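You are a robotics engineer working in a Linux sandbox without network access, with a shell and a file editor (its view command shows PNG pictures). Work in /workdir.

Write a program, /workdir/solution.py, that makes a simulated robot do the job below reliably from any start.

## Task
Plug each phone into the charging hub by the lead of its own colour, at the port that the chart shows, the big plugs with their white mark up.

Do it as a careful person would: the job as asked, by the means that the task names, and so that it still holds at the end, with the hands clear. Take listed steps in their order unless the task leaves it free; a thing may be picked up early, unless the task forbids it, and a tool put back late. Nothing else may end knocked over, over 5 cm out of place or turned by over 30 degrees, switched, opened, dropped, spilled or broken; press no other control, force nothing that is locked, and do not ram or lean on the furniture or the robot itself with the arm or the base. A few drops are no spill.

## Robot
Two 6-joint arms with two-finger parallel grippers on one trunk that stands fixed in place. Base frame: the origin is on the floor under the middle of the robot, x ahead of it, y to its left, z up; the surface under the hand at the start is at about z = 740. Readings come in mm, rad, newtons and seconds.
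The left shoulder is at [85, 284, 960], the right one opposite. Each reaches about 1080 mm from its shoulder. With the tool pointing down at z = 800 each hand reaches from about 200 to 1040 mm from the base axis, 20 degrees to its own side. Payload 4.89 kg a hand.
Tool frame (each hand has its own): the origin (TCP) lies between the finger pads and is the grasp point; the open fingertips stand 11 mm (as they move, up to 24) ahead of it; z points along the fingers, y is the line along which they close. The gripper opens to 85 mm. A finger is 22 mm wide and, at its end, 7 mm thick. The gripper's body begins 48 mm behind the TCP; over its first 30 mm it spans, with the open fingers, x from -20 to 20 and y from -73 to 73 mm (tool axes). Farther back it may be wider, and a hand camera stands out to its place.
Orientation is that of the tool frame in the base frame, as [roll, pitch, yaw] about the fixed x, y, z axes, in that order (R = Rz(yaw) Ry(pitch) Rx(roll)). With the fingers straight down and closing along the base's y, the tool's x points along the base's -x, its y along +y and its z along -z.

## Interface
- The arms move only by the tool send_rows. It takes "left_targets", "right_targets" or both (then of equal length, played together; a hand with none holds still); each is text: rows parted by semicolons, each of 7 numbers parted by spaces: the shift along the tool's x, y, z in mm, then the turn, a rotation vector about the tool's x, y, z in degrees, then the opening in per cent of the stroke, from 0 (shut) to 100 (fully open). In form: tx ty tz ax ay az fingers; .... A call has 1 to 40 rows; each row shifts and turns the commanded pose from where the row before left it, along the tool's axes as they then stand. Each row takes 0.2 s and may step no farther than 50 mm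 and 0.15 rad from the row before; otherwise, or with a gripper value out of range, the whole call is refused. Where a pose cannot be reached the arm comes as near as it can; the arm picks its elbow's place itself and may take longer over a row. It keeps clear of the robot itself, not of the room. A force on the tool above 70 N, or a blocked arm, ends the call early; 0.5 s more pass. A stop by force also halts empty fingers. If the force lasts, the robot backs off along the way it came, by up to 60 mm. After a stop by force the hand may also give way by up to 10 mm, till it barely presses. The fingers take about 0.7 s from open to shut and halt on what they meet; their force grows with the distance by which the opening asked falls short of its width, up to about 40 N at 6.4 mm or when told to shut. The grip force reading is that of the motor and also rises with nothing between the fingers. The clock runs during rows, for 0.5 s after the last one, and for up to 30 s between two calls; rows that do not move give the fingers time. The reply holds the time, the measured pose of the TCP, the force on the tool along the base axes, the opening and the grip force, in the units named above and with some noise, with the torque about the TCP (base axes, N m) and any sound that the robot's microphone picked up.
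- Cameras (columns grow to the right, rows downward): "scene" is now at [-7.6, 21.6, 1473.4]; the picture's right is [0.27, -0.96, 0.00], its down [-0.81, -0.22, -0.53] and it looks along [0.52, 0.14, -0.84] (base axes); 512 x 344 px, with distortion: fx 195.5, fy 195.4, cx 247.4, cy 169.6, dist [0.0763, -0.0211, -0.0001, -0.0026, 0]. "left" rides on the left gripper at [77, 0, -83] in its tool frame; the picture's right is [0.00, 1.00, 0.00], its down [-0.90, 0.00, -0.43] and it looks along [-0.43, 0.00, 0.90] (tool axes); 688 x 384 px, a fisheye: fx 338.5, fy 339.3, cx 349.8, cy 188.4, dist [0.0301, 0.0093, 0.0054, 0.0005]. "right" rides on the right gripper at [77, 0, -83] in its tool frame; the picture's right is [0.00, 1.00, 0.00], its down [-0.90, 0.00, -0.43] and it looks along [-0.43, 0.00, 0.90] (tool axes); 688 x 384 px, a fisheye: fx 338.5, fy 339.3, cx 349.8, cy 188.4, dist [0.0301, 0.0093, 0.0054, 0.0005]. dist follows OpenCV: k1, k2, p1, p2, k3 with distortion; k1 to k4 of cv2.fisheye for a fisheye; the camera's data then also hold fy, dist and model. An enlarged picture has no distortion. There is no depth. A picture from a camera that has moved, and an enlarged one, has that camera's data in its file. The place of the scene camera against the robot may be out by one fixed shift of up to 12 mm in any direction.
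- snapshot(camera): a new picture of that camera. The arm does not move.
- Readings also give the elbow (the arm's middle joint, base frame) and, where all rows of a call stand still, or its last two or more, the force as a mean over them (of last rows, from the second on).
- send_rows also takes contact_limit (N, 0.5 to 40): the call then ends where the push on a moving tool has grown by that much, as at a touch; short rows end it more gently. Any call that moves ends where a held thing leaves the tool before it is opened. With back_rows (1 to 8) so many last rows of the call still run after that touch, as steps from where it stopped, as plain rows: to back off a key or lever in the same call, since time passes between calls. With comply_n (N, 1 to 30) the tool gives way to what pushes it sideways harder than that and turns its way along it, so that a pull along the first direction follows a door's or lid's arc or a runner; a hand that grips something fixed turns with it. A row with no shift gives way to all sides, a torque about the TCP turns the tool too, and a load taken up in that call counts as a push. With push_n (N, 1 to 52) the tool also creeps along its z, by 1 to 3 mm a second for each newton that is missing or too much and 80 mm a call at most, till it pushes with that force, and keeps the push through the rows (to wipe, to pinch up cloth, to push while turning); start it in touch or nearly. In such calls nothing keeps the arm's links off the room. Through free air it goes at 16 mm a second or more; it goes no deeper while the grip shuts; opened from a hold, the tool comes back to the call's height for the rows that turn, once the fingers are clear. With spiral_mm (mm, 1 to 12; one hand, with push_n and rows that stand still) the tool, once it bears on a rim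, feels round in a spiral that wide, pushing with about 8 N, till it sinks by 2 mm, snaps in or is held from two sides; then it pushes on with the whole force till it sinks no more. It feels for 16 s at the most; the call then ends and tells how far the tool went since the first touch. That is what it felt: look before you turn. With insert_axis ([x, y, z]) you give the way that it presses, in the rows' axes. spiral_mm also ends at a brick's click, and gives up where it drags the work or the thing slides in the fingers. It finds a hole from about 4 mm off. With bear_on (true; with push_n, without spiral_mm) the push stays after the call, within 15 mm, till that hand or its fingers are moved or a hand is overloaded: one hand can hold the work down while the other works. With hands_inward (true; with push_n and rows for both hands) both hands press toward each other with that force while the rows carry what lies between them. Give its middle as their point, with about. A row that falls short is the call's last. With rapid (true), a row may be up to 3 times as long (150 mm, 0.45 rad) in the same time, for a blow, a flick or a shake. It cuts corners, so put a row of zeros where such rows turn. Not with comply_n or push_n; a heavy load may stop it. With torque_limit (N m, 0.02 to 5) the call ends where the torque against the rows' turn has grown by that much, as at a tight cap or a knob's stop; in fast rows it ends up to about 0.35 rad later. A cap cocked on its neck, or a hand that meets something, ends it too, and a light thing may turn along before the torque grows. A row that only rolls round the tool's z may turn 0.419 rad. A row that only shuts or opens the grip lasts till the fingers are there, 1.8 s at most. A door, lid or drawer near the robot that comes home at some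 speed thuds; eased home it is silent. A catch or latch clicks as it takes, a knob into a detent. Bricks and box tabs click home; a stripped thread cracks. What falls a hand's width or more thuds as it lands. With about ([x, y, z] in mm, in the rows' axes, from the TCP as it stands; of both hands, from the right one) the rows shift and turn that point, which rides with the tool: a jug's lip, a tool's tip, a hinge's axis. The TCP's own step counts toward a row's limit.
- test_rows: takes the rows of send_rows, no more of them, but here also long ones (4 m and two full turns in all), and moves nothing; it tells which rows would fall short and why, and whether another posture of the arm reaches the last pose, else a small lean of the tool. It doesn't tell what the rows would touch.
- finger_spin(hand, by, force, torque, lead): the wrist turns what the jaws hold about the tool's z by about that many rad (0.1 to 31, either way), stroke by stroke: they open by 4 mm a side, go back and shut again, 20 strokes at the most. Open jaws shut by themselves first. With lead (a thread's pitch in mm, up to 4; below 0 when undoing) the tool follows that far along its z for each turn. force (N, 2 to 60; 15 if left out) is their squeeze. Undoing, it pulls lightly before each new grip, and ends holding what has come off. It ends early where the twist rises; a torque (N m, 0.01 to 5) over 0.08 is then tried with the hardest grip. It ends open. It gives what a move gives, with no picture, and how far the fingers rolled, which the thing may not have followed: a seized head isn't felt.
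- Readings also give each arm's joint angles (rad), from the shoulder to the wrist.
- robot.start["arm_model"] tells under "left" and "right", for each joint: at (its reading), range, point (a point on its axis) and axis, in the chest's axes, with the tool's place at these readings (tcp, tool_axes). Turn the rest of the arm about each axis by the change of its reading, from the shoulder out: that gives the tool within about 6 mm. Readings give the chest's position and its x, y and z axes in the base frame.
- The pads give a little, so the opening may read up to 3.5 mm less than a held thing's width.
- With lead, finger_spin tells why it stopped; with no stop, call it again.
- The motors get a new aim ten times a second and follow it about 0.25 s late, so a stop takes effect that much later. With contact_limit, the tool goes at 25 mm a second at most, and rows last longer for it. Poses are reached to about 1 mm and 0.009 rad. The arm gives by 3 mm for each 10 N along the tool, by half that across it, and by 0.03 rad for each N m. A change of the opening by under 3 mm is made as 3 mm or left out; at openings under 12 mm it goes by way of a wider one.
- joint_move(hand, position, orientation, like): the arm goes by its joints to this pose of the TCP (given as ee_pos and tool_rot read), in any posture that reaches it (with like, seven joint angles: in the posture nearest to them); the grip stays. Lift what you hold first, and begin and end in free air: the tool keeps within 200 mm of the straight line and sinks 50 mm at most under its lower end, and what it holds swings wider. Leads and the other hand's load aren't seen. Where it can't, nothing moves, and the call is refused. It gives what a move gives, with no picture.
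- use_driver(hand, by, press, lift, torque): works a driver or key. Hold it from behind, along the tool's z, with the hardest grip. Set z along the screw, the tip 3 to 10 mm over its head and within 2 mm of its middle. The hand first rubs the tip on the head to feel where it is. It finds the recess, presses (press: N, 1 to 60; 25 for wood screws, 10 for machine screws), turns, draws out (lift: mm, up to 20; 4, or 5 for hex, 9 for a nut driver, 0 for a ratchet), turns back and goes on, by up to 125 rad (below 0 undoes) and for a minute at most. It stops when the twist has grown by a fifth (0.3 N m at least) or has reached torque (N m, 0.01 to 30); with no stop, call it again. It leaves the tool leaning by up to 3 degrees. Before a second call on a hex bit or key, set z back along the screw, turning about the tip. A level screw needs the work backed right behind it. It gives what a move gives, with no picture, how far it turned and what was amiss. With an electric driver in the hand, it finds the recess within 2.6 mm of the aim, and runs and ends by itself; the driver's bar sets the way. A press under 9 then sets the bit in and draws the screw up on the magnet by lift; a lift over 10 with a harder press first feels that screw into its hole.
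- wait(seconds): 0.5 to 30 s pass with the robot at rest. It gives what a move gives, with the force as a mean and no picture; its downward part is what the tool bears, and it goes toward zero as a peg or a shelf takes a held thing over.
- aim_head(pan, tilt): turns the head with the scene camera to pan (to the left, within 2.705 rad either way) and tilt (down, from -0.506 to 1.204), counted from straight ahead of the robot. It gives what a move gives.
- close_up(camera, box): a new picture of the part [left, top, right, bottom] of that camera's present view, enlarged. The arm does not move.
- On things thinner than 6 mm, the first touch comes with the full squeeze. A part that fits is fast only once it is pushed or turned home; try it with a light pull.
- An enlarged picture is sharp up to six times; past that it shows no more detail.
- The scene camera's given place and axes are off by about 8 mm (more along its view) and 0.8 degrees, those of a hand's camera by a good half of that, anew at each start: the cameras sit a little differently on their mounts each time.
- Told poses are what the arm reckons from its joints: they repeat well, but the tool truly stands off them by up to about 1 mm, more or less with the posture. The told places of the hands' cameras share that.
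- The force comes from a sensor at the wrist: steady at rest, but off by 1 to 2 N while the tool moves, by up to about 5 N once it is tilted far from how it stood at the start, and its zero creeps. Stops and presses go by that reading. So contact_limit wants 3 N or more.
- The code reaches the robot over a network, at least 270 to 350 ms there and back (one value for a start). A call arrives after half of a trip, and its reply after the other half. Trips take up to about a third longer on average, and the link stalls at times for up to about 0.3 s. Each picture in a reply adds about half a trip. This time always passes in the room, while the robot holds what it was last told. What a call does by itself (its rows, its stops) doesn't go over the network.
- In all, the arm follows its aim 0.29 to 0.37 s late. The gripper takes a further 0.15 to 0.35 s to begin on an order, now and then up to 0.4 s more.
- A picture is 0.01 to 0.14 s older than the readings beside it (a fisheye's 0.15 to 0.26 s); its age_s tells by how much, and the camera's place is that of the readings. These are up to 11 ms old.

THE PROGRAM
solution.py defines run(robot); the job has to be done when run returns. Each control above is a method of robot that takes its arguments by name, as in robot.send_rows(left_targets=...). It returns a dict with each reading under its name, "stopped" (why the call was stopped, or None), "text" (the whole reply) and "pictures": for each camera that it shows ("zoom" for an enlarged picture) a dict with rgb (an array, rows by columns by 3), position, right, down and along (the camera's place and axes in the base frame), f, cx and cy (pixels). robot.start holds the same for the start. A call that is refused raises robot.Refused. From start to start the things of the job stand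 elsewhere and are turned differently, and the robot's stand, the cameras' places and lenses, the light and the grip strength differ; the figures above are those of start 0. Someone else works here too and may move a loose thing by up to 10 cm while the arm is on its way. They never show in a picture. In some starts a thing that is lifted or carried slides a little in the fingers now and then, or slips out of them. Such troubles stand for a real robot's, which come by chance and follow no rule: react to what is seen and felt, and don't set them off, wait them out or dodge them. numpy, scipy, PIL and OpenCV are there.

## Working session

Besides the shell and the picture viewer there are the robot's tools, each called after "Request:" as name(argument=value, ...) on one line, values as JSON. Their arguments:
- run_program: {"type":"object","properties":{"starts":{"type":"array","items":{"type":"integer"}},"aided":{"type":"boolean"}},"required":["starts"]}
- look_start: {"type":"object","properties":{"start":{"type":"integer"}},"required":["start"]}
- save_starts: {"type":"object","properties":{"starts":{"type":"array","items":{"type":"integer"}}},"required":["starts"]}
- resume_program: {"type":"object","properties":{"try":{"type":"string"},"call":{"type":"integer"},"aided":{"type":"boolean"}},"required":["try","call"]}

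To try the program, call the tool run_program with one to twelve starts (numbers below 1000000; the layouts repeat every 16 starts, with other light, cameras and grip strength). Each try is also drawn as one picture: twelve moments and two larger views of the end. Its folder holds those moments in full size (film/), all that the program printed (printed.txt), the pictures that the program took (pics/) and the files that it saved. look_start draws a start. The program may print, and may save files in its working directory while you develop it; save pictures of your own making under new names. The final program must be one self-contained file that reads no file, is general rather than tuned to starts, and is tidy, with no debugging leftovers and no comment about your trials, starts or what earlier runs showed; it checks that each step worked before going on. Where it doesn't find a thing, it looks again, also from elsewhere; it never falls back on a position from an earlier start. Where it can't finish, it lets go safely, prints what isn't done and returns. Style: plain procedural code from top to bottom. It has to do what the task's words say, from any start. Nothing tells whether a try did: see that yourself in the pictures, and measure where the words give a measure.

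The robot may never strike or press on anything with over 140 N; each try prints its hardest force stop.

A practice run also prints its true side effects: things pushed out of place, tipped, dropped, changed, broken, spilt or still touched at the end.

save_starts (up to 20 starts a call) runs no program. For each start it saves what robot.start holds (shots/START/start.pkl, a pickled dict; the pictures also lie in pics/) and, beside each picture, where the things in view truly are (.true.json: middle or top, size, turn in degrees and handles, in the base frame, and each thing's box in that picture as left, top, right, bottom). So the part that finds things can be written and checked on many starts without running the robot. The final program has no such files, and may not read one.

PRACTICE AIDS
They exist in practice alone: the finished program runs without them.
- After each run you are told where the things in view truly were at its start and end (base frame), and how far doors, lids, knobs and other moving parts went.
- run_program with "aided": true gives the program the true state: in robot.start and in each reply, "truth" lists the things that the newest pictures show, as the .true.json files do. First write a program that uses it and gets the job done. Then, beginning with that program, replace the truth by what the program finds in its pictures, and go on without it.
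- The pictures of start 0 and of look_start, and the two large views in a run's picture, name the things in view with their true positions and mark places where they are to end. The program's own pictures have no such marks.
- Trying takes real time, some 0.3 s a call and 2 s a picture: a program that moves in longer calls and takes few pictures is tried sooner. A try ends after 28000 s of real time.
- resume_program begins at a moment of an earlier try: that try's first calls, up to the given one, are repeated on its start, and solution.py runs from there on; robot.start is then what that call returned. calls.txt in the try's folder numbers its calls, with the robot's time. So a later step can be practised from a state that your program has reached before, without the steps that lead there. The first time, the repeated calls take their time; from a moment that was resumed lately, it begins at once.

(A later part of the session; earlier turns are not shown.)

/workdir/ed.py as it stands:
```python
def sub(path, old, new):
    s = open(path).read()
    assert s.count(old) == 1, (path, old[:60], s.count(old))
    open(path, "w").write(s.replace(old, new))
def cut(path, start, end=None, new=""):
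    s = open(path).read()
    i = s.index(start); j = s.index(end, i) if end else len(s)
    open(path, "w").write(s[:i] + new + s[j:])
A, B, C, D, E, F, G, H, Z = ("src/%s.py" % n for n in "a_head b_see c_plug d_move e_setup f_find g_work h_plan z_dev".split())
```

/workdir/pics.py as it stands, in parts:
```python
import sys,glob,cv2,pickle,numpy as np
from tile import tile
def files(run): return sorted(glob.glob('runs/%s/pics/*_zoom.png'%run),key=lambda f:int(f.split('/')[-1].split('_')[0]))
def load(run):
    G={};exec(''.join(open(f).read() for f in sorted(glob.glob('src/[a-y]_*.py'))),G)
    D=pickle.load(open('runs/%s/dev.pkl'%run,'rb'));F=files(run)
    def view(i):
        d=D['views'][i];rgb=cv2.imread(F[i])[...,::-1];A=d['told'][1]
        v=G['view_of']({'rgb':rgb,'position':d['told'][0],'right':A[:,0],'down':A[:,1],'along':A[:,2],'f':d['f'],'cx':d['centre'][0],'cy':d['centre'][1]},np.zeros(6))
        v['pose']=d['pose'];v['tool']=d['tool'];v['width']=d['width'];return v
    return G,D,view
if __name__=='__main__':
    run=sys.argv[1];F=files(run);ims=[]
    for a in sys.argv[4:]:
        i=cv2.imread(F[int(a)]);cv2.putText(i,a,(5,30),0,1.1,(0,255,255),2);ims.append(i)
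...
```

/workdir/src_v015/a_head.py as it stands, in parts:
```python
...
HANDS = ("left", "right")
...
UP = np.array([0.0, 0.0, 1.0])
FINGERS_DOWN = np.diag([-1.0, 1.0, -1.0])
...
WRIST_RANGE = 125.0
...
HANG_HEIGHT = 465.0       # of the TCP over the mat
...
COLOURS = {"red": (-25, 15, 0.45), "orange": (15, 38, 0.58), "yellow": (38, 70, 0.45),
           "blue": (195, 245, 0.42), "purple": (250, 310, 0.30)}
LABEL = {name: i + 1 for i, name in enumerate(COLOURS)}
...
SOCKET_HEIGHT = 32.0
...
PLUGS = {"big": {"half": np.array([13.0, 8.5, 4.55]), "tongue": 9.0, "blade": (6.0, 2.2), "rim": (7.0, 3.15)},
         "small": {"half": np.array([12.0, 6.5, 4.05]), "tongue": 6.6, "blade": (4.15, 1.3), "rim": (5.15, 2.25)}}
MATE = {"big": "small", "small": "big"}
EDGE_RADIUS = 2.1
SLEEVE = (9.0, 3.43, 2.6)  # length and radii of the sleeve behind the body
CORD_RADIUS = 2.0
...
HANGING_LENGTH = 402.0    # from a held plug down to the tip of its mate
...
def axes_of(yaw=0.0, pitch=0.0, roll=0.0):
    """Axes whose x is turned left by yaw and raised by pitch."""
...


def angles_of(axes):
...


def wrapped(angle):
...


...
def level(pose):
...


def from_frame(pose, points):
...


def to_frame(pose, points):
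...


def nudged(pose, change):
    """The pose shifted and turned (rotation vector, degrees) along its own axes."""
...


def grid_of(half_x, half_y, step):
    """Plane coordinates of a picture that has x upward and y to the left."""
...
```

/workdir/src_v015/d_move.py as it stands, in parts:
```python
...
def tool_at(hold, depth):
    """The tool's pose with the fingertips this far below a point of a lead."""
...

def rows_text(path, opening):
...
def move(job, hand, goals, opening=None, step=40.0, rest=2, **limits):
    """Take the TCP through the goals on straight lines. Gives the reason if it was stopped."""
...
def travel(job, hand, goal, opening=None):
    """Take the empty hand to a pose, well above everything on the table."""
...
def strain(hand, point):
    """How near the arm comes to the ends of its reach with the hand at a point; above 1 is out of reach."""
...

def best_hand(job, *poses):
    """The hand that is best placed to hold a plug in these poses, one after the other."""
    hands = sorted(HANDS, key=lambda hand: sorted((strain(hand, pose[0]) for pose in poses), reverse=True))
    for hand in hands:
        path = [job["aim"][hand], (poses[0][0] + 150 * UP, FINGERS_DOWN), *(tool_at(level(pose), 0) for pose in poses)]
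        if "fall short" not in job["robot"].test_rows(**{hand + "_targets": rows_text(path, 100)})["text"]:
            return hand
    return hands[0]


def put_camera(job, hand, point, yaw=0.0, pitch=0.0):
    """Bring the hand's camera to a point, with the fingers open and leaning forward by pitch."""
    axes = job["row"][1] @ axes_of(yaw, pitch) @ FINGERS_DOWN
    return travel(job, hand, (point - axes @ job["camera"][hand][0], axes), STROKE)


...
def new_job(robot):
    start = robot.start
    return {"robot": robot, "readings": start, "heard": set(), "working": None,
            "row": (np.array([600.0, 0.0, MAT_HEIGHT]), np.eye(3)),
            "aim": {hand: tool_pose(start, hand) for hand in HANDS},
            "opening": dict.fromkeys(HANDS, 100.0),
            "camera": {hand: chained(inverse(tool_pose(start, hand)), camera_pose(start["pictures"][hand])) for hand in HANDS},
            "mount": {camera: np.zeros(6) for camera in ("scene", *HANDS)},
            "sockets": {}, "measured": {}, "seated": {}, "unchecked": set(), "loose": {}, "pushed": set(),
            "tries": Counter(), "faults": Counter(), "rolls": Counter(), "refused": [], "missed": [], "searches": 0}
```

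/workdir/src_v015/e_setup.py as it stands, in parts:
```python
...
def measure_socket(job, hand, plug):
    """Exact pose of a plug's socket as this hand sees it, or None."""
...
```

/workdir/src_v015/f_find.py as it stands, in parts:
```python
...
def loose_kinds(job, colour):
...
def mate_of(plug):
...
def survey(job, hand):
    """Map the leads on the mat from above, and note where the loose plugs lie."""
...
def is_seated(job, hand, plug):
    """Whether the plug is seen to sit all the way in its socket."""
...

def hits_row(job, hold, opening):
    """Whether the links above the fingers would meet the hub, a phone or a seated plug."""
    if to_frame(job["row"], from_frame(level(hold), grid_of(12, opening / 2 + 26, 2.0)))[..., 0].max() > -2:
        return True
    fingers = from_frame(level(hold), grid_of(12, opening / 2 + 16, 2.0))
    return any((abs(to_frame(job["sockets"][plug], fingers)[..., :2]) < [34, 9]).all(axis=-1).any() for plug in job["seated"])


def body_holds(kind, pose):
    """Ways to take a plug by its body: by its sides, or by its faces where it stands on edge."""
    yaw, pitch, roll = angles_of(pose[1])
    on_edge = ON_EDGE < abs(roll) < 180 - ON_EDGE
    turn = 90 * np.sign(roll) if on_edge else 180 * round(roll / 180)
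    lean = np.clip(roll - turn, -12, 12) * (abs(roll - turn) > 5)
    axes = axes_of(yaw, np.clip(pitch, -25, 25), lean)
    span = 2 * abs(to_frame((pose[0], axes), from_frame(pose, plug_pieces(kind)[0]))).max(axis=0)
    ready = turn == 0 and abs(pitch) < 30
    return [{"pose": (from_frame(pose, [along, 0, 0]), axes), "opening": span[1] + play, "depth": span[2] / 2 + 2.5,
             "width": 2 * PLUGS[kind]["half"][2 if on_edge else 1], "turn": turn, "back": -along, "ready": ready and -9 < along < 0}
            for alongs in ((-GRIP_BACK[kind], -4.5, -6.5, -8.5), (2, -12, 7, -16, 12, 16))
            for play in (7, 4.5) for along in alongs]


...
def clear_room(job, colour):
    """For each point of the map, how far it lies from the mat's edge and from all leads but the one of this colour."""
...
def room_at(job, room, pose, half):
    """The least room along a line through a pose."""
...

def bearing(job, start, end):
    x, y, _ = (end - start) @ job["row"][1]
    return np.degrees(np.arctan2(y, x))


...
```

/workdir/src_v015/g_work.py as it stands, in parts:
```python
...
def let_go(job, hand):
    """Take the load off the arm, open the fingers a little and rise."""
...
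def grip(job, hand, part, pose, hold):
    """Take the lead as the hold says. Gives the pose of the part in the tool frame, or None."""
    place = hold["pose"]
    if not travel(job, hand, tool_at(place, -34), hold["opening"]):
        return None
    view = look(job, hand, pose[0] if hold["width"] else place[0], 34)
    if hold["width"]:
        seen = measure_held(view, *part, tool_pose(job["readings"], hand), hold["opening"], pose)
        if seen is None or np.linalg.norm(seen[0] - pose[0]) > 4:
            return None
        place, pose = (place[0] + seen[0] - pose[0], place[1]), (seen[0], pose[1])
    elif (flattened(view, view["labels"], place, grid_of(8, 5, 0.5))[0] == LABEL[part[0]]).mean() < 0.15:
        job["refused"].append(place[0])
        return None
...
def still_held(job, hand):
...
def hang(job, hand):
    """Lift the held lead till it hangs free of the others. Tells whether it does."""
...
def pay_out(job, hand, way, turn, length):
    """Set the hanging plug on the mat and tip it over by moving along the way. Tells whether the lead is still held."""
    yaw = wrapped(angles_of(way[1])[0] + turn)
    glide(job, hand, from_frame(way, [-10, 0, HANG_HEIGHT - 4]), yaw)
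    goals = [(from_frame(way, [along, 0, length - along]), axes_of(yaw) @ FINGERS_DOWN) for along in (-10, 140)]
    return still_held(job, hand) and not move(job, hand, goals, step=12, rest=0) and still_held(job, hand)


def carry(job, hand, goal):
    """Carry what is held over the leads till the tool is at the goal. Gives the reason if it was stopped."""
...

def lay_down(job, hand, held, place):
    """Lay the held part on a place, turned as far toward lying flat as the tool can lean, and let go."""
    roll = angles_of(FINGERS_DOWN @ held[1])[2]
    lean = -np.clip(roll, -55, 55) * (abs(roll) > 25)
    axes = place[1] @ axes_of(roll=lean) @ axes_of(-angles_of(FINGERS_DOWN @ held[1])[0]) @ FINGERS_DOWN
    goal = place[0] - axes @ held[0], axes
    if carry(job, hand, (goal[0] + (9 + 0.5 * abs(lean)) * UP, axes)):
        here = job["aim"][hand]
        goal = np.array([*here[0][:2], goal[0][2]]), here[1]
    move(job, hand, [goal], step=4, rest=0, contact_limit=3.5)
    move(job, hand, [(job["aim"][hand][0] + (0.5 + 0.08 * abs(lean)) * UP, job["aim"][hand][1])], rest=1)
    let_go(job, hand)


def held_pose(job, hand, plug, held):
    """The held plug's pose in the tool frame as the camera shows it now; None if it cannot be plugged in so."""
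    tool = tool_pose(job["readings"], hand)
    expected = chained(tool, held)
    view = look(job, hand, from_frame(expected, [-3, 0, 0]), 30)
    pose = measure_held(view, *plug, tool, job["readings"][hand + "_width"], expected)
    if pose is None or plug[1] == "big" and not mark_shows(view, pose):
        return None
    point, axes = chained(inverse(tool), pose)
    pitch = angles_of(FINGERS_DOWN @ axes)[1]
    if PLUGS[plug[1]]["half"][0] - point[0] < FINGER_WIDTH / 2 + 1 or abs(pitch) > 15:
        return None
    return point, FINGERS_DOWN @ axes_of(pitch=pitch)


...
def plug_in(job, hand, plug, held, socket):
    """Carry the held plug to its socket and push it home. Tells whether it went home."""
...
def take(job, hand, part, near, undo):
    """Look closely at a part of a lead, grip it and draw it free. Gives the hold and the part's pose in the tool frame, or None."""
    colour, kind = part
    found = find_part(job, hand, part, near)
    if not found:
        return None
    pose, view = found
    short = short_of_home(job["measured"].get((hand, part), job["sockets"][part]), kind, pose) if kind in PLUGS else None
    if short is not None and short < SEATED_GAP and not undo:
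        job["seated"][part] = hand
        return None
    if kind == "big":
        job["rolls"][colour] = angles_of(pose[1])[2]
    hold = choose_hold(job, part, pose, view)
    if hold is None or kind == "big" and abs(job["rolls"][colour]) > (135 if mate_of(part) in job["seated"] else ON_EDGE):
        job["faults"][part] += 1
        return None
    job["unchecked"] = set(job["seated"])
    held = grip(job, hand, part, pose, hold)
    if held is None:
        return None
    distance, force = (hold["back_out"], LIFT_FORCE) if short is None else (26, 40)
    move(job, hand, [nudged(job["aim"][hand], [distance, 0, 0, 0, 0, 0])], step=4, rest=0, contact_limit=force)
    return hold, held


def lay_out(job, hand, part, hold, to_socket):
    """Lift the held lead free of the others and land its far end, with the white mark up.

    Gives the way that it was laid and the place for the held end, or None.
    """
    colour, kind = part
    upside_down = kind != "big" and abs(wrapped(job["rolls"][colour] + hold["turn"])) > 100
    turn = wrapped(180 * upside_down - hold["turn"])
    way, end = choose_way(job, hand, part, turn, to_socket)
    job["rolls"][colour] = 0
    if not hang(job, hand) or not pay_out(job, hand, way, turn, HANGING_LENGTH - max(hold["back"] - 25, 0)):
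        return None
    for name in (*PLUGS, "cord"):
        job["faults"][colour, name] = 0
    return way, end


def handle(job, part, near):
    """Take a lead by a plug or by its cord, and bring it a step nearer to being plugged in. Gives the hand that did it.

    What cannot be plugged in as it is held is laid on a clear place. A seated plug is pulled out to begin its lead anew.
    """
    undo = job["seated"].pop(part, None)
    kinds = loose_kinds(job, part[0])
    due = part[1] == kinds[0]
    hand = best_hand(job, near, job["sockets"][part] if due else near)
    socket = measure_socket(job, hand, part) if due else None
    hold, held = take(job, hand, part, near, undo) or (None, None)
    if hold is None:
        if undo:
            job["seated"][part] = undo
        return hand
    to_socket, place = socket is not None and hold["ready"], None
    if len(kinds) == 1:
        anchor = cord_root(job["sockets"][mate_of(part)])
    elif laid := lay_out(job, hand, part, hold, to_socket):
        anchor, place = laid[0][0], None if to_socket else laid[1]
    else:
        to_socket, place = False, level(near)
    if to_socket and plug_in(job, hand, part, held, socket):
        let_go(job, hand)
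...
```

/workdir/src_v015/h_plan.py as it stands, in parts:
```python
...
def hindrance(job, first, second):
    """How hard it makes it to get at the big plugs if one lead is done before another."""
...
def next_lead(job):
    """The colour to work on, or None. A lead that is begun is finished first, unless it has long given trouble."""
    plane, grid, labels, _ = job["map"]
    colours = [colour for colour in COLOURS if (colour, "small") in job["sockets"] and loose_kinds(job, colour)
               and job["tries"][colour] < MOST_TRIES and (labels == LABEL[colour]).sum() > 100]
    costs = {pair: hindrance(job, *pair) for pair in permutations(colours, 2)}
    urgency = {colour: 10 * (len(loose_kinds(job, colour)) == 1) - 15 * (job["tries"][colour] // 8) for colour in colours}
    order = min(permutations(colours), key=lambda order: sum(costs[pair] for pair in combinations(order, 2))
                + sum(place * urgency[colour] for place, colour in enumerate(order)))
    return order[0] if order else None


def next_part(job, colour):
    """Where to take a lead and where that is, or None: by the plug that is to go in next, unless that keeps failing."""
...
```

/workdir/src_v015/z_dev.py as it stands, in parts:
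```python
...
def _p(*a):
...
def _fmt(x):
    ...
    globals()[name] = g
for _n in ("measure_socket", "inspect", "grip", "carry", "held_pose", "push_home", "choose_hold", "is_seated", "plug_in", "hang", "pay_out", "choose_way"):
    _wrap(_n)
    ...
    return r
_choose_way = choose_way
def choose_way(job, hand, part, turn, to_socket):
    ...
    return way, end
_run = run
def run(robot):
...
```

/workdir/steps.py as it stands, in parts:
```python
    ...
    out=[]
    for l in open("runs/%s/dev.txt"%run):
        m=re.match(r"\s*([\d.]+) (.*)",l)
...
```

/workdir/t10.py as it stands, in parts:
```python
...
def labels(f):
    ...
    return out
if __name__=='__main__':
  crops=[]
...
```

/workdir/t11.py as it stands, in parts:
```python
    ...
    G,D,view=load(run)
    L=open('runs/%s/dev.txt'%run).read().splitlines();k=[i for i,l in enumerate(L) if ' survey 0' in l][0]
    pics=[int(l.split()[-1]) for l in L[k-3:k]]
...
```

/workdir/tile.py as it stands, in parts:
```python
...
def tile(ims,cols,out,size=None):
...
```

```bash
cd /workdir && python3 - <<'E'
from ed import *
sub(A,'MATE = {"big": "small", "small": "big"}\n','MATE = {"big": "small", "small": "big"}\nCURL = {"big": 1, "small": -1}  # a slack cord with the mark up bends to the right on its way to the big plug\n')
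open(C,"a").write('''

def cords_on_top(labels):
    """Pairs of colours of which the first cuts through the picture of the second."""
    pairs = set()
    for lower in COLOURS:
        count, parts, stats, _ = cv2.connectedComponentsWithStats(np.uint8(labels == LABEL[lower]))
        pieces = [np.argwhere(parts == part) for part in range(1, count) if stats[part, 4] > 25]
        for one, other in combinations(pieces, 2):
            gaps = cdist(one, other)
            ends = np.unravel_index(gaps.argmin(), gaps.shape)
            line = labels[tuple(np.int32(np.linspace(one[ends[0]], other[ends[1]], 20).round()).T)]
            pairs |= {(upper, lower) for upper in COLOURS if gaps.min() < 40 and (line == LABEL[upper]).sum() > 6}
    return pairs
''')
cut(D,'def best_hand','def put_camera','''def can_reach(job, hand, goals):
    """Whether the tool can come down from above and go through these poses."""
    path = [job["aim"][hand], (goals[0][0] + 150 * UP, FINGERS_DOWN), *goals]
    return "fall short" not in job["robot"].test_rows(**{hand + "_targets": rows_text(path, 100)})["text"]


def best_hand(job, part, poses):
    """The hand that is best placed to hold a part in these poses and has missed it least; None if neither can."""
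    hands = sorted(HANDS, key=lambda hand: (job["faults"][hand, part], max(strain(hand, pose[0]) for pose in poses)))
    return next((hand for hand in hands if can_reach(job, hand, [tool_at(level(pose), 0) for pose in poses])), None)


''')
cut(F,'def hits_row','def body_holds','''def hits_row(job, hold, opening):
    """Whether the fingers or the links above them would meet the hub, a phone or a seated plug."""
    below = max(SOCKET_HEIGHT - to_frame(job["row"], hold[0])[2], 0)
    links = from_frame(level(hold), grid_of(12, opening / 2 + 12 + 0.5 * below, 2.0))
    fingers = from_frame(level(hold), grid_of(12, opening / 2 + 8 + 0.3 * below, 2.0))
    return to_frame(job["row"], links)[..., 0].max() > -1 or any(
        (abs(to_frame(job["sockets"][plug], fingers)[..., :2]) < [34, 9]).all(axis=-1).any() for plug in job["seated"])


''')
cut(F,'def bearing',None,'''def heading_of(job, pose):
    return angles_of(job["row"][1].T @ pose[1])[0]


def bearing(job, start, end):
    x, y, _ = (end - start) @ job["row"][1]
    return np.degrees(np.arctan2(y, x))


def cord_root(socket):
    """Where the cord of a seated plug begins to bend, and which way it runs there."""
    return nudged(socket, [-60, 0, -SOCKET_HEIGHT, 0, 0, 180])


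def mat_points(job, step):
    return [from_frame(job["row"], [x, y, 4]) for x in range(-268, -79, step) for y in range(-440, 381, step)]


def pick_cost(job, room, plug, pose):
    """How hard it will be to take a plug up from this pose and bring it to its socket."""
    reach = min(max(strain(hand, pose[0]) + 0.08, strain(hand, job["sockets"][plug][0])) for hand in HANDS)
    x, clearance = to_frame(job["row"], pose[0])[0], room_at(job, room, pose, 24)
    return (2000 * max(reach - 1, 0) + 10 * max(34 - clearance, 0) + max(50 - clearance, 0)
            + 2 * max(-225 - x, x + 85, 0) + 8 * max(abs(heading_of(job, pose)) - 105, 0))


def free_place(job, hand, plug, root):
    """A clear place for a held plug to which its cord runs from a root the way it curls by itself; or None."""
    room, curl, places = clear_room(job, plug[0]), CURL[plug[1]], []
    for point in mat_points(job, 10):
        direction, distance = bearing(job, root[0], point), np.linalg.norm(point - root[0])
        bend = curl * wrapped(heading_of(job, root) - direction)
        if 25 < bend < 90 and 250 < distance + bend < 350 and strain(hand, point) < 0.97:
            place = point, job["row"][1] @ axes_of(direction - curl * min(bend, 50))
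            places.append((pick_cost(job, room, plug, place) + 0.3 * abs(distance + bend - 310), place))
    return min(places, key=lambda place: place[0], default=(0, None))[1]


def landing(way, kind):
    """Where the hanging plug comes to lie when a lead that is held by this kind of plug is laid along a way."""
    return from_frame(way, [-62, -27 * CURL[kind], 0]), way[1] @ axes_of(180 + 15 * CURL[kind])


def ways_for(job, hand, yaws):
    """Poses on the mat over which this hand can begin to lay a hanging lead, with x the way it is laid."""
    points = [point for point in mat_points(job, 12) if strain(hand, point + HANG_HEIGHT * UP) < 1]
    return product(points, [job["row"][1] @ axes_of(yaw) for yaw in yaws])


def way_to_socket(job, hand, colour):
    """The way along which to lay a lead whose big plug is on its way to the hub."""
    room, root = clear_room(job, colour), cord_root(job["sockets"][colour, "big"])[0]

    def cost(way):
        far = landing(way, "big")
        span, bend = np.linalg.norm(far[0] - root), heading_of(job, way) - bearing(job, far[0], root)
        misfit = 6 * max(abs(span - 270) - 30, 0) + 4 * max(abs(bend - 28) - 18, 0) + 0.2 * abs(span - 265) + 0.2 * abs(bend - 20)
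        return misfit + (pick_cost(job, room, (colour, "small"), far) if misfit < 400 else 3000)

    return min(ways_for(job, hand, (45, 60, 75, 90, 110)), key=cost)


def way_to_rest(job, hand, colour, kind):
    """The way along which to lay a lead into a loop that lies with the mark up, and the place for the held plug."""
    room, curl, plans = clear_room(job, colour), CURL[kind], []
    for way in ways_for(job, hand, curl * np.array([75, 90, 105, 120, 135])):
        far, end = landing(way, kind), (from_frame(way, [80, -185 * curl, 0]), way[1] @ axes_of(-115 * curl))
        x, y, _ = to_frame(job["row"], [far[0], end[0], from_frame(way, [150, -90 * curl, 0]), from_frame(way, [60, 0, 0])]).T
        cost = 6 * np.maximum(abs(x + 180) - [90, 90, 110, 110], 0).sum() + 10 * np.maximum(abs(y + 35) - 370, 0).sum()
        cost += 4000 * max(strain(hand, end[0]) - 0.97, 0)
        plans.append((cost + (pick_cost(job, room, (colour, "big"), end if kind == "big" else far) if cost < 300 else 3000), way, end))
    return min(plans, key=lambda plan: plan[0])[1:]
''')
sub(G,'''    if not travel(job, hand, tool_at(place, -34), hold["opening"]):
        return None
''','''    if not can_reach(job, hand, [tool_at(place, hold["depth"])]) or not travel(job, hand, tool_at(place, -34), hold["opening"]):
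        return None
''')
sub(G,'yaw = wrapped(angles_of(way[1])[0] + turn)','yaw = np.clip(wrapped(angles_of(way[1])[0] + turn), -WRIST_RANGE, WRIST_RANGE)')
cut(G,'def lay_down','def held_pose','''def lay_down(job, hand, held, place):
    """Lay the held part on a place and let go."""
    axes = place[1] @ axes_of(-angles_of(FINGERS_DOWN @ held[1])[0]) @ FINGERS_DOWN
    goal = place[0] - axes @ held[0], axes
    if carry(job, hand, (goal[0] + 12 * UP, axes)):
        here = job["aim"][hand]
        goal = np.array([*here[0][:2], goal[0][2]]), here[1]
    move(job, hand, [goal], step=4, rest=0, contact_limit=3.5)
    move(job, hand, [(job["aim"][hand][0] + UP, job["aim"][hand][1])], rest=1)
    let_go(job, hand)


''')
sub(G,'''    if held is None:
        return None
    distance''','''    if held is None:
        job["faults"][hand, part] += 1
        return None
    distance''')
cut(G,'def lay_out',None,'''def lay_out(job, hand, part, hold, to_socket):
    """Lift the held lead free of the others and land its far end, with the white mark up.

    Gives the way that it was laid and, unless the held end goes to its socket, a place for that end; or None.
    """
    colour, kind = part
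    upside_down = kind == "small" and abs(wrapped(job["rolls"][colour] + hold["turn"])) > 100
    turn = wrapped(180 * upside_down - hold["turn"])
    way, end = (way_to_socket(job, hand, colour), None) if to_socket else way_to_rest(job, hand, colour, kind if kind in PLUGS else "small")
    if not hang(job, hand):
        return None
    job["rolls"][colour] = 0
    for name in (*PLUGS, "cord"):
        job["faults"][colour, name] = 0
    return (way, end) if pay_out(job, hand, way, turn, HANGING_LENGTH - max(hold["back"] - 25, 0)) else None


def handle(job, part, near):
    """Take a lead by a plug or by its cord, and bring it a step nearer to being plugged in. Gives the hand that did it.

    What cannot be plugged in as it is held is laid on a clear place. A seated plug is pulled out to begin its lead anew.
    """
    undo = job["seated"].pop(part, None)
    kinds = loose_kinds(job, part[0])
    hand = part[1] == kinds[0] and (undo or best_hand(job, part, [near, job["sockets"][part]]))
    socket = measure_socket(job, hand, part) if hand else None
    hand = hand or undo or best_hand(job, part, [near]) or min(HANDS, key=lambda hand: strain(hand, near[0]))
    hold, held = take(job, hand, part, near, undo) or (None, None)
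    if hold is None:
        if undo:
            job["seated"][part] = undo
        return hand
    to_socket, place = socket is not None and hold["ready"], None
    if len(kinds) == 1:
        root = cord_root(job["sockets"][mate_of(part)])
    elif laid := lay_out(job, hand, part, hold, to_socket):
        root, place = laid
    else:
        to_socket, place = False, level(nudged(near, [-80 * bool(undo), 0, 0, 0, 0, 0]))
    if to_socket and plug_in(job, hand, part, held, socket):
        let_go(job, hand)
        if is_seated(job, hand, part):
            job["seated"][part] = hand
    elif still_held(job, hand):
        lay_down(job, hand, held, place or free_place(job, hand, part, root) or level(near))
    else:
        let_go(job, hand)
    return hand
''')
sub(H,'''    costs = {pair: hindrance(job, *pair) for pair in permutations(colours, 2)}''','''    on_top = cords_on_top(labels)
    costs = {pair: hindrance(job, *pair) + 0.6 * (pair[::-1] in on_top) for pair in permutations(colours, 2)}''')
sub(Z,'"pay_out", "choose_way"','"pay_out", "can_reach"')
cut(Z,'_choose_way = choose_way','_run = run','''_way_to_socket, _way_to_rest = way_to_socket, way_to_rest
def way_to_socket(*a):
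    way = _way_to_socket(*a)
    _p("expect far", _fmt(landing(way, "big")))
    return way
def way_to_rest(*a):
    way, end = _way_to_rest(*a)
    _p("expect far", _fmt(landing(way, a[-1])))
    return way, end
''')
E
cat > t12.py <<'E'
import glob,pickle,cv2,numpy as np,re,sys,time
from t10 import pal
from tile import tile
exec(''.join(open(f).read() for f in sorted(glob.glob('src/[a-y]_*.py'))))
from pics import load
import os
def first(s):
    global put_camera,look
    f='v/job%d.pkl'%s
    if os.path.exists(f): return pickle.load(open(f,'rb'))
    run=sorted(glob.glob('runs/009_start%d'%s)+glob.glob('runs/01[03]_start%d'%s))[-1].split('/')[1]
    G,D,view=load(run)
    L=open('runs/%s/dev.txt'%run).read().splitlines();k=[i for i,l in enumerate(L) if ' survey 0' in l][0]
    it=iter([int(l.split()[-1]) for l in L[k-3:k]])
    put_camera=lambda *a,**k:None
    look=lambda *a,**k:view(next(it))
    job={'row':D['row'],'sockets':D['sockets'],'seated':{},'loose':{},'searches':0,'missed':[],'refused':[],'pushed':set(),'tries':Counter(),'faults':Counter()}
    survey(job,'right');pickle.dump(job,open(f,'wb'));return job
def one(s):
    job=first(s)
    plane,grid,lab,_=job['map']
    im=np.uint8(np.r_[[[40,40,40]],pal])[lab]
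    px=lambda p:tuple(int(v) for v in (grid[0,0,:2]-to_frame(plane,p)[:2])[::-1])
    t=time.time();c=next_lead(job);part,near=next_part(job,c)
    hand=min(HANDS, key=lambda hand: max(strain(hand, pose[0]) for pose in (near,job['sockets'][part])))
    arrow=lambda far,col:cv2.arrowedLine(im,px(from_frame(far,[-20,0,0])),px(from_frame(far,[20,0,0])),col,3,tipLength=.3)
    way=way_to_socket(job,hand,c);arrow(landing(way,'big'),(255,255,255))
    cv2.polylines(im,[np.array([px(p) for p in (way[0],from_frame(way,[140,0,0]),job['sockets'][part][0])])],False,(255,255,255),1)
    for kind,col in (('small',(0,255,0)),('big',(200,200,0))):
        way,end=way_to_rest(job,hand,c,kind);arrow(landing(way,kind),col);arrow(end,col)
        cv2.polylines(im,[np.array([px(p) for p in (way[0],from_frame(way,[90,0,0]),from_frame(way,[150,-90*CURL[kind],0]),end[0])])],False,col,1)
    p=free_place(job,'right',(c,'small'),cord_root(job['sockets'][part]))
    if p: arrow(p,(255,0,255))
    cv2.putText(im,'%d %s %s %.1fs %s'%(s,c,hand[0],time.time()-t,' '.join(a[0]+b[0] for a,b in cords_on_top(lab))),(5,370),0,.9,(255,255,255),2);return im
if __name__=='__main__':
    tile([one(s) for s in range(16)],4,'v/a.png',480)
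E
time python3 t12.py
```

```text
real	1m36.236s
user	1m30.942s
sys	0m4.939s
```

View /workdir/v/a.png

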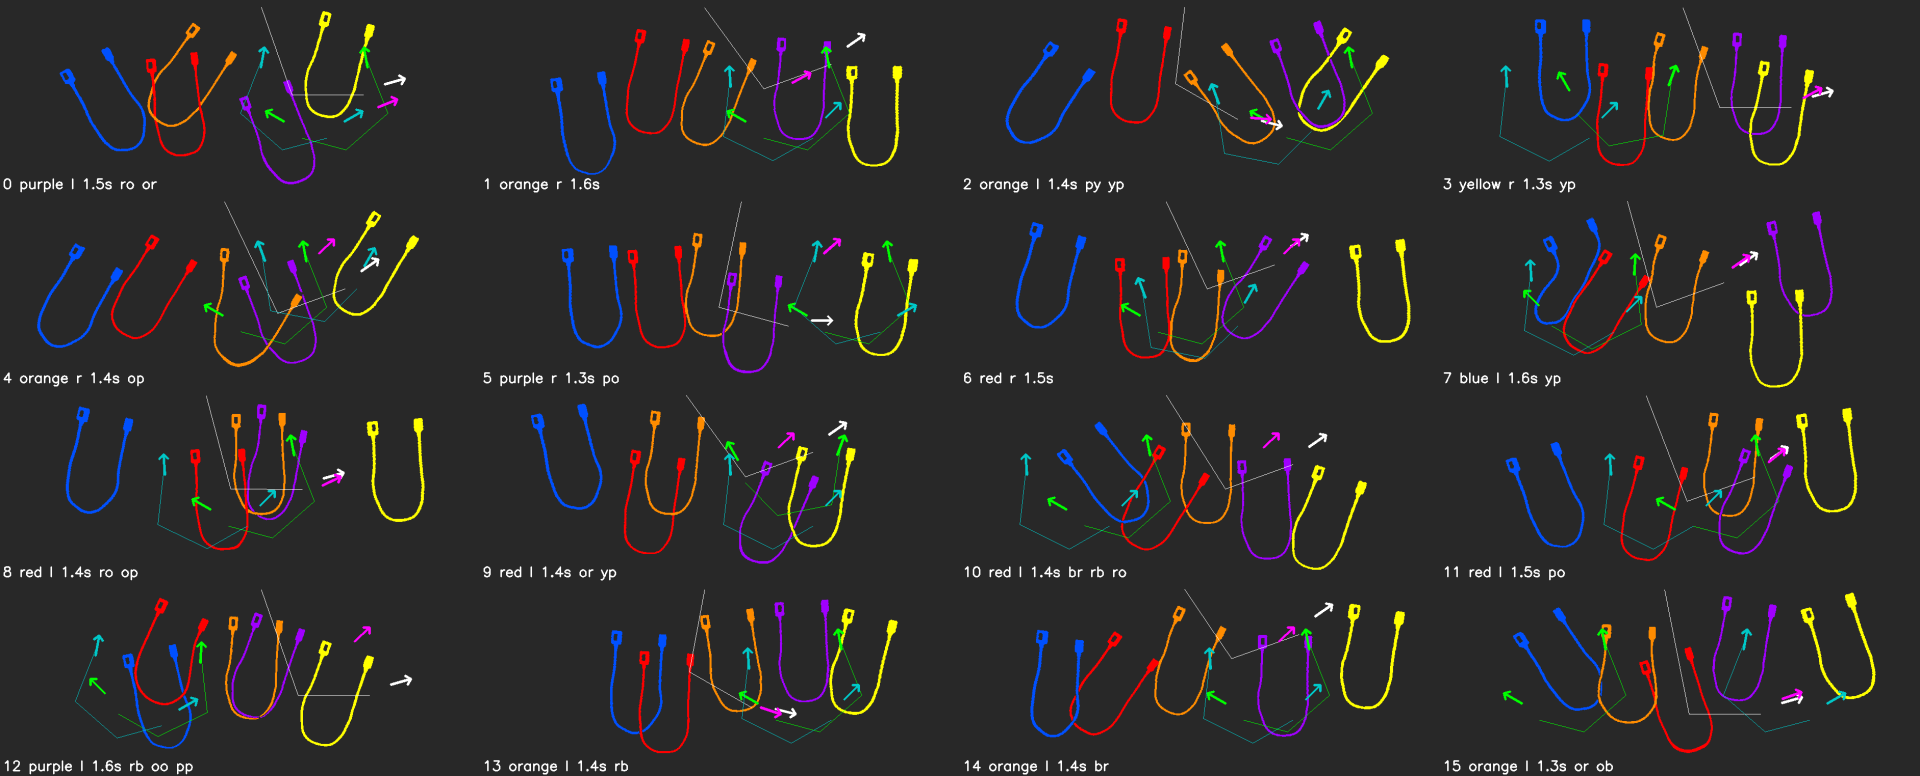

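```bash
cd /workdir && python3 - <<'E'
from ed import *
sub(C,'for upper in COLOURS if gaps.min() < 40 and (line == LABEL[upper]).sum() > 6}','for upper in COLOURS\n                      if upper != lower and gaps.min() < 40 and (line == LABEL[upper]).sum() > 6}')
E
cat > x2.py <<'E'

# ================= experiment: turn two leads over first
_plug_all = plug_all
def plug_all(job):
    for colour in ("blue", "yellow"):
        survey(job, "right")
        if (colour, "small") not in job["loose"]:
            continue
        CURL["small"] = 1
        job["rolls"][colour] = 180
        handle(job, (colour, "small"), job["loose"][colour, "small"])
        CURL["small"] = -1
        job["rolls"][colour] = 0
    job["loose"] = {}
    _plug_all(job)
E
cat src/[a-z]_*.py x2.py > solution.py && python3 -m pyflakes solution.py 2>/dev/null | head; python3 -c "import ast;ast.parse(open('solution.py').read())"
```

```text
(no output)
```

Request:
run_program(starts=[17,19,20,21,22,23,25,27])

```text
start 17: the program ran to its end; ended at 1333 s after 538 calls; force stops 0; side effects: none; picture: runs/016_start17/film.png
truly, at the start (base frame, mm): red lead middle [406.0, 53.0, 742.0]; big red plug middle [523.0, 75.0, 744.0], turned -102.0 degrees; small red plug middle [505.0, -13.0, 744.0], turned -102.0 degrees; yellow lead middle [342.0, -385.0, 742.0]; big yellow plug middle [453.0, -340.0, 744.0], turned -90.0 degrees; small yellow plug middle [452.0, -430.0, 744.0], turned -90.0 degrees; blue lead middle [325.0, 180.0, 742.0]; big blue plug middle [428.0, 240.0, 744.0], turned -82.0 degrees; small blue plug middle [440.0, 151.0, 744.0], turned -82.0 degrees; orange lead middle [382.0, -59.0, 742.0]; big orange plug middle [501.0, -59.0, 744.0],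 turned -112.0 degrees; small orange plug middle [467.0, -143.0, 744.0], turned -112.0 degrees; purple lead middle [394.0, -239.0, 742.0]; big purple plug middle [508.0, -201.0, 744.0], turned -94.0 degrees; small purple plug middle [501.0, -291.0, 744.0], turned -94.0 degrees
truly, at the end (base frame, mm): red lead middle [481.0, 95.0, 770.0]; big red plug middle [567.0, -14.0, 772.0], turned -90.0 degrees; small red plug middle [567.0, 190.0, 772.0], turned -90.0 degrees; yellow lead middle [472.0, 6.0, 765.0]; big yellow plug middle [567.0, -86.0, 772.0], turned -90.0 degrees; small yellow plug middle [567.0, 100.0, 772.0], turned -90.0 degrees; blue lead middle [501.0, -88.0, 764.0]; big blue plug middle [567.0, 22.0, 772.0], turned -90.0 degrees; small blue plug middle [567.0, -200.0, 772.0], turned -90.0 degrees; orange lead middle [473.0, -171.0, 754.0]; big orange plug middle [567.0, -50.0, 772.0], turned -89.0 degrees; small orange plug middle [567.0, -290.0, 772.0], turned -91.0 degrees; purple lead middle [476.0, -249.0, 756.0]; big purple plug middle [567.0, -122.0, 772.0], turned -90.0 degrees; small purple plug middle [567.0, -380.0, 772.0], turned -90.0 degrees; boxed phone middle [435.0, -717.0, 748.0], turned 0.0 degrees
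Chart: red 2, orange 3, yellow 4, blue 1, purple 5
All ten plugs are in.
time 1333.0 seated 10 tries {'yel': 3}

start 19: the program ran to its end; ended at 1969 s after 823 calls; force stops 0; side effects: none; picture: runs/016_start19/film.png
truly, at the start (base frame, mm): red lead middle [293.0, 137.0, 742.0]; big red plug middle [407.0, 172.0, 744.0], turned -95.0 degrees; small red plug middle [399.0, 83.0, 744.0], turned -95.0 degrees; yellow lead middle [293.0, -168.0, 744.0]; big yellow plug middle [411.0, -143.0, 744.0], turned -100.0 degrees; small yellow plug middle [394.0, -232.0, 744.0], turned -101.0 degrees; blue lead middle [383.0, 250.0, 742.0]; big blue plug middle [494.0, 295.0, 744.0], turned -90.0 degrees; small blue plug middle [493.0, 205.0, 744.0], turned -90.0 degrees; orange lead middle [345.0, 38.0, 742.0]; big orange plug middle [467.0, 61.0, 744.0], turned -107.0 degrees; small orange plug middle [440.0, -25.0, 744.0], turned -107.0 degrees; purple lead middle [354.0, -131.0, 742.0]; big purple plug middle [467.0, -91.0, 744.0], turned -93.0 degrees; small purple plug middle [463.0, -181.0, 744.0], turned -93.0 degrees; cable packet middle [535.0, -622.0, 750.0], turned -2.0 degrees
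truly, at the end (base frame, mm): red lead middle [425.0, 182.0, 769.0]; big red plug middle [517.0, 86.0, 772.0], turned -90.0 degrees; small red plug middle [517.0, 290.0, 772.0], turned -90.0 degrees; yellow lead middle [427.0, 114.0, 769.0]; big yellow plug middle [517.0, 14.0, 772.0], turned -91.0 degrees; small yellow plug middle [517.0, 200.0, 772.0], turned -90.0 degrees; blue lead middle [333.0, -268.0, 745.0]; big blue plug middle [269.0, -187.0, 744.0], turned -134.0 degrees; small blue plug middle [429.0, -214.0, 747.0], turned 104.0 degrees; orange lead middle [422.0, -75.0, 754.0]; big orange plug middle [517.0, 50.0, 772.0], turned -89.0 degrees; small orange plug middle [517.0, -189.0, 772.0], turned -93.0 degrees; purple lead middle [426.0, -153.0, 756.0]; big purple plug middle [517.0, -22.0, 772.0], turned -88.0 degrees; small purple plug middle [517.0, -280.0, 772.0], turned -91.0 degrees; boxed phone middle [385.0, -617.0, 748.0], turned 0.0 degrees
Chart: red 2, orange 3, yellow 4, blue 1, purple 5
Not plugged in: big blue, small blue
time 1969.0 seated 8 tries {'yel': 4, 'blu': 16}

start 20: the program ran to its end; ended at 1992 s after 847 calls; force stops 0; side effects: none; picture: runs/016_start20/film.png
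truly, at the start (base frame, mm): red lead middle [334.0, 161.0, 742.0]; big red plug middle [452.0, 141.0, 744.0], turned -122.0 degrees; small red plug middle [404.0, 64.0, 744.0], turned -122.0 degrees; yellow lead middle [379.0, -277.0, 742.0]; big yellow plug middle [498.0, -295.0, 744.0], turned -121.0 degrees; small yellow plug middle [451.0, -372.0, 744.0], turned -121.0 degrees; blue lead middle [315.0, 306.0, 742.0]; big blue plug middle [433.0, 288.0, 744.0], turned -120.0 degrees; small blue plug middle [387.0, 211.0, 744.0], turned -120.0 degrees; orange lead middle [282.0, -33.0, 744.0]; big orange plug middle [427.0, -1.0, 744.0], turned -94.0 degrees; small orange plug middle [336.0, -142.0, 745.0], turned -120.0 degrees; purple lead middle [284.0, -126.0, 742.0]; big purple plug middle [371.0, -40.0, 744.0], turned -70.0 degrees; small purple plug middle [403.0, -135.0, 744.0], turned -70.0 degrees
truly, at the end (base frame, mm): red lead middle [425.0, 132.0, 769.0]; big red plug middle [517.0, 36.0, 772.0], turned -91.0 degrees; small red plug middle [517.0, 240.0, 772.0], turned -90.0 degrees; yellow lead middle [430.0, 48.0, 769.0]; big yellow plug middle [517.0, -36.0, 772.0], turned -91.0 degrees; small yellow plug middle [517.0, 150.0, 772.0], turned -89.0 degrees; blue lead middle [392.0, -394.0, 749.0]; big blue plug middle [312.0, -355.0, 744.0], turned -103.0 degrees; small blue plug middle [284.0, -360.0, 745.0], turned -152.0 degrees; orange lead middle [423.0, -117.0, 755.0]; big orange plug middle [517.0, 0.0, 772.0], turned -90.0 degrees; small orange plug middle [517.0, -240.0, 772.0], turned -90.0 degrees; purple lead middle [426.0, -200.0, 755.0]; big purple plug middle [517.0, -72.0, 772.0], turned -90.0 degrees; small purple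 plug middle [517.0, -330.0, 772.0], turned -90.0 degrees; boxed phone middle [385.0, -667.0, 748.0], turned 0.0 degrees
Chart: red 2, orange 3, yellow 4, blue 1, purple 5
Not plugged in: big blue, small blue
time 1991.6 seated 8 tries {'yel': 4, 'pur': 4, 'blu': 16, 'ora': 3}

start 21: the program ran to its end; ended at 1908 s after 813 calls; force stops 0; side effects: none; picture: runs/016_start21/film.png
truly, at the start (base frame, mm): red lead middle [315.0, 139.0, 742.0]; big red plug middle [421.0, 193.0, 744.0], turned -85.0 degrees; small red plug middle [429.0, 103.0, 744.0], turned -85.0 degrees; yellow lead middle [300.0, -300.0, 742.0]; big yellow plug middle [416.0, -270.0, 744.0], turned -98.0 degrees; small yellow plug middle [403.0, -360.0, 744.0], turned -98.0 degrees; blue lead middle [317.0, 269.0, 742.0]; big blue plug middle [424.0, 322.0, 744.0], turned -86.0 degrees; small blue plug middle [430.0, 232.0, 744.0], turned -86.0 degrees; orange lead middle [336.0, 36.0, 742.0]; big orange plug middle [454.0, 66.0, 744.0], turned -97.0 degrees; small orange plug middle [437.0, -23.0, 744.0], turned -95.0 degrees; purple lead middle [264.0, -37.0, 743.0]; big purple plug middle [377.0, -2.0, 745.0], turned -97.0 degrees; small purple plug middle [372.0, -94.0, 744.0], turned -96.0 degrees
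truly, at the end (base frame, mm): red lead middle [426.0, 185.0, 770.0]; big red plug middle [517.0, 86.0, 772.0], turned -91.0 degrees; small red plug middle [517.0, 290.0, 772.0], turned -90.0 degrees; yellow lead middle [436.0, 96.0, 758.0]; big yellow plug middle [517.0, 14.0, 772.0], turned -91.0 degrees; small yellow plug middle [517.0, 200.0, 772.0], turned -88.0 degrees; blue lead middle [419.0, 16.0, 758.0]; big blue plug middle [517.0, 122.0, 772.0], turned -89.0 degrees; small blue plug middle [517.0, -100.0, 773.0], turned -90.0 degrees; orange lead middle [423.0, -67.0, 755.0]; big orange plug middle [517.0, 50.0, 772.0], turned -89.0 degrees; small orange plug middle [517.0, -190.0, 772.0], turned -91.0 degrees; purple lead middle [426.0, -151.0, 755.0]; big purple plug middle [517.0, -22.0, 772.0], turned -89.0 degrees; small purple plug middle [517.0, -280.0, 772.0], turned -91.0 degrees; boxed phone middle [385.0, -617.0, 748.0], turned 0.0 degrees
Chart: red 2, orange 3, yellow 4, blue 1, purple 5
All ten plugs are in.
time 1908.0 seated 10 tries {'yel': 8, 'pur': 4, 'blu': 9}

start 22: the program ran to its end; ended at 1574 s after 674 calls; force stops 0; side effects: none; picture: runs/016_start22/film.png
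truly, at the start (base frame, mm): red lead middle [346.0, 28.0, 742.0]; big red plug middle [455.0, 77.0, 744.0], turned -88.0 degrees; small red plug middle [458.0, -13.0, 744.0], turned -88.0 degrees; yellow lead middle [378.0, -443.0, 742.0]; big yellow plug middle [482.0, -384.0, 744.0], turned -82.0 degrees; small yellow plug middle [494.0, -473.0, 744.0], turned -82.0 degrees; blue lead middle [404.0, 228.0, 742.0]; big blue plug middle [523.0, 241.0, 744.0], turned -106.0 degrees; small blue plug middle [498.0, 155.0, 744.0], turned -106.0 degrees; orange lead middle [343.0, -67.0, 742.0]; big orange plug middle [472.0, -46.0, 744.0], turned -93.0 degrees; small orange plug middle [433.0, -120.0, 744.0], turned -94.0 degrees; purple lead middle [381.0, -185.0, 742.0]; big purple plug middle [499.0, -207.0, 744.0], turned -119.0 degrees; small purple plug middle [449.0, -282.0, 744.0], turned -123.0 degrees
truly, at the end (base frame, mm): red lead middle [476.0, 84.0, 769.0]; big red plug middle [567.0, -14.0, 772.0], turned -90.0 degrees; small red plug middle [567.0, 190.0, 772.0], turned -89.0 degrees; yellow lead middle [489.0, 6.0, 758.0]; big yellow plug middle [567.0, -85.0, 772.0], turned -91.0 degrees; small yellow plug middle [567.0, 100.0, 772.0], turned -89.0 degrees; blue lead middle [469.0, -88.0, 758.0]; big blue plug middle [567.0, 22.0, 772.0], turned -90.0 degrees; small blue plug middle [567.0, -200.0, 772.0], turned -90.0 degrees; orange lead middle [472.0, -171.0, 755.0]; big orange plug middle [567.0, -50.0, 772.0], turned -89.0 degrees; small orange plug middle [567.0, -289.0, 772.0], turned -91.0 degrees; purple lead middle [476.0, -251.0, 755.0]; big purple plug middle [567.0, -122.0, 772.0], turned -89.0 degrees; small purple plug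 middle [567.0, -380.0, 772.0], turned -91.0 degrees; boxed phone middle [435.0, -717.0, 748.0], turned 0.0 degrees
Chart: red 2, orange 3, yellow 4, blue 1, purple 5
All ten plugs are in.
time 1573.4 seated 10 tries {'yel': 8, 'blu': 4, 'ora': 3}

start 23: the program ran to its end; ended at 1412 s after 600 calls; force stops 0; side effects: none; picture: runs/016_start23/film.png
truly, at the start (base frame, mm): red lead middle [354.0, 238.0, 742.0]; big red plug middle [472.0, 216.0, 744.0], turned -123.0 degrees; small red plug middle [423.0, 140.0, 744.0], turned -123.0 degrees; yellow lead middle [284.0, -120.0, 739.0]; big yellow plug middle [393.0, -70.0, 744.0], turned -88.0 degrees; small yellow plug middle [395.0, -164.0, 745.0], turned -88.0 degrees; blue lead middle [414.0, 294.0, 742.0]; big blue plug middle [497.0, 324.0, 744.0], turned -66.0 degrees; small blue plug middle [534.0, 242.0, 744.0], turned -66.0 degrees; orange lead middle [379.0, 91.0, 742.0]; big orange plug middle [502.0, 108.0, 744.0], turned -110.0 degrees; small orange plug middle [472.0, 23.0, 744.0], turned -110.0 degrees; purple lead middle [430.0, -178.0, 742.0]; big purple plug middle [529.0, -111.0, 744.0], turned -78.0 degrees; small purple plug middle [547.0, -199.0, 744.0], turned -78.0 degrees
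truly, at the end (base frame, mm): red lead middle [479.0, 241.0, 770.0]; big red plug middle [567.0, 136.0, 772.0], turned -91.0 degrees; small red plug middle [567.0, 340.0, 772.0], turned -90.0 degrees; yellow lead middle [476.0, 151.0, 771.0]; big yellow plug middle [567.0, 64.0, 772.0], turned -90.0 degrees; small yellow plug middle [567.0, 250.0, 772.0], turned -90.0 degrees; blue lead middle [476.0, 81.0, 754.0]; big blue plug middle [567.0, 172.0, 772.0], turned -89.0 degrees; small blue plug middle [566.0, -49.0, 772.0], turned -92.0 degrees; orange lead middle [473.0, -23.0, 755.0]; big orange plug middle [567.0, 100.0, 772.0], turned -90.0 degrees; small orange plug middle [567.0, -140.0, 772.0], turned -91.0 degrees; purple lead middle [476.0, -102.0, 755.0]; big purple plug middle [567.0, 28.0, 772.0], turned -89.0 degrees; small purple plug middle [567.0, -230.0, 772.0], turned -91.0 degrees; boxed phone middle [435.0, -567.0, 748.0], turned 0.0 degrees
Chart: red 2, orange 3, yellow 4, blue 1, purple 5
All ten plugs are in.
time 1411.6 seated 10 tries {'blu': 3, 'yel': 5}

start 25: the program ran to its end; ended at 2132 s after 887 calls; force stops 0; side effects: none; picture: runs/016_start25/film.png
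truly, at the start (base frame, mm): red lead middle [292.0, 158.0, 742.0]; big red plug middle [409.0, 185.0, 744.0], turned -99.0 degrees; small red plug middle [394.0, 96.0, 744.0], turned -99.0 degrees; yellow lead middle [306.0, -171.0, 744.0]; big yellow plug middle [416.0, -141.0, 744.0], turned -103.0 degrees; small yellow plug middle [413.0, -236.0, 744.0], turned -101.0 degrees; blue lead middle [381.0, 307.0, 742.0]; big blue plug middle [479.0, 376.0, 744.0], turned -77.0 degrees; small blue plug middle [498.0, 288.0, 744.0], turned -77.0 degrees; orange lead middle [370.0, 115.0, 743.0]; big orange plug middle [486.0, 146.0, 744.0], turned -97.0 degrees; small orange plug middle [475.0, 57.0, 744.0], turned -97.0 degrees; purple lead middle [271.0, -76.0, 742.0]; big purple plug middle [387.0, -71.0, 744.0], turned -110.0 degrees; small purple plug middle [359.0, -164.0, 744.0], turned -112.0 degrees
truly, at the end (base frame, mm): red lead middle [425.0, 183.0, 769.0]; big red plug middle [517.0, 86.0, 772.0], turned -90.0 degrees; small red plug middle [517.0, 290.0, 772.0], turned -90.0 degrees; yellow lead middle [422.0, 110.0, 764.0]; big yellow plug middle [517.0, 14.0, 772.0], turned -90.0 degrees; small yellow plug middle [517.0, 200.0, 772.0], turned -90.0 degrees; blue lead middle [333.0, -255.0, 745.0]; big blue plug middle [268.0, -176.0, 744.0], turned -133.0 degrees; small blue plug middle [430.0, -203.0, 747.0], turned 105.0 degrees; orange lead middle [422.0, -69.0, 755.0]; big orange plug middle [517.0, 50.0, 772.0], turned -90.0 degrees; small orange plug middle [517.0, -190.0, 772.0], turned -90.0 degrees; purple lead middle [427.0, -153.0, 753.0]; big purple plug middle [517.0, -22.0, 772.0], turned -90.0 degrees; small purple plug middle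 [517.0, -280.0, 772.0], turned -90.0 degrees; boxed phone middle [385.0, -617.0, 748.0], turned 0.0 degrees
Chart: red 2, orange 3, yellow 4, blue 1, purple 5
Not plugged in: big blue, small blue
time 2131.9 seated 8 tries {'yel': 5, 'blu': 16}

start 27: the program ran to its end; ended at 1827 s after 782 calls; force stops 0; side effects: none; picture: runs/016_start27/film.png
truly, at the start (base frame, mm): red lead middle [279.0, 133.0, 742.0]; big red plug middle [398.0, 150.0, 744.0], turned -104.0 degrees; small red plug middle [376.0, 63.0, 744.0], turned -104.0 degrees; yellow lead middle [376.0, -228.0, 742.0]; big yellow plug middle [480.0, -169.0, 744.0], turned -83.0 degrees; small yellow plug middle [491.0, -258.0, 744.0], turned -83.0 degrees; blue lead middle [304.0, 315.0, 742.0]; big blue plug middle [392.0, 395.0, 744.0], turned -70.0 degrees; small blue plug middle [423.0, 311.0, 744.0], turned -70.0 degrees; orange lead middle [367.0, -28.0, 742.0]; big orange plug middle [482.0, 5.0, 744.0], turned -96.0 degrees; small orange plug middle [472.0, -85.0, 744.0], turned -96.0 degrees; purple lead middle [292.0, -61.0, 743.0]; big purple plug middle [411.0, -57.0, 744.0], turned -110.0 degrees; small purple plug middle [380.0, -141.0, 744.0], turned -110.0 degrees
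truly, at the end (base frame, mm): red lead middle [425.0, 232.0, 769.0]; big red plug middle [517.0, 137.0, 772.0], turned -91.0 degrees; small red plug middle [517.0, 340.0, 772.0], turned -90.0 degrees; yellow lead middle [434.0, 146.0, 759.0]; big yellow plug middle [517.0, 65.0, 772.0], turned -91.0 degrees; small yellow plug middle [517.0, 250.0, 772.0], turned -89.0 degrees; blue lead middle [418.0, 65.0, 765.0]; big blue plug middle [517.0, 172.0, 772.0], turned -90.0 degrees; small blue plug middle [517.0, -50.0, 772.0], turned -90.0 degrees; orange lead middle [423.0, -23.0, 754.0]; big orange plug middle [517.0, 100.0, 772.0], turned -89.0 degrees; small orange plug middle [517.0, -140.0, 772.0], turned -90.0 degrees; purple lead middle [465.0, -106.0, 764.0]; big purple plug middle [517.0, 28.0, 772.0], turned -90.0 degrees; small purple plug middle [517.0, -229.0, 772.0], turned -91.0 degrees; boxed phone middle [385.0, -567.0, 748.0], turned 0.0 degrees
Chart: red 2, orange 3, yellow 4, blue 1, purple 5
All ten plugs are in.
time 1826.3 seated 10 tries {'yel': 7, 'ora': 4, 'pur': 8, 'blu': 4}
```

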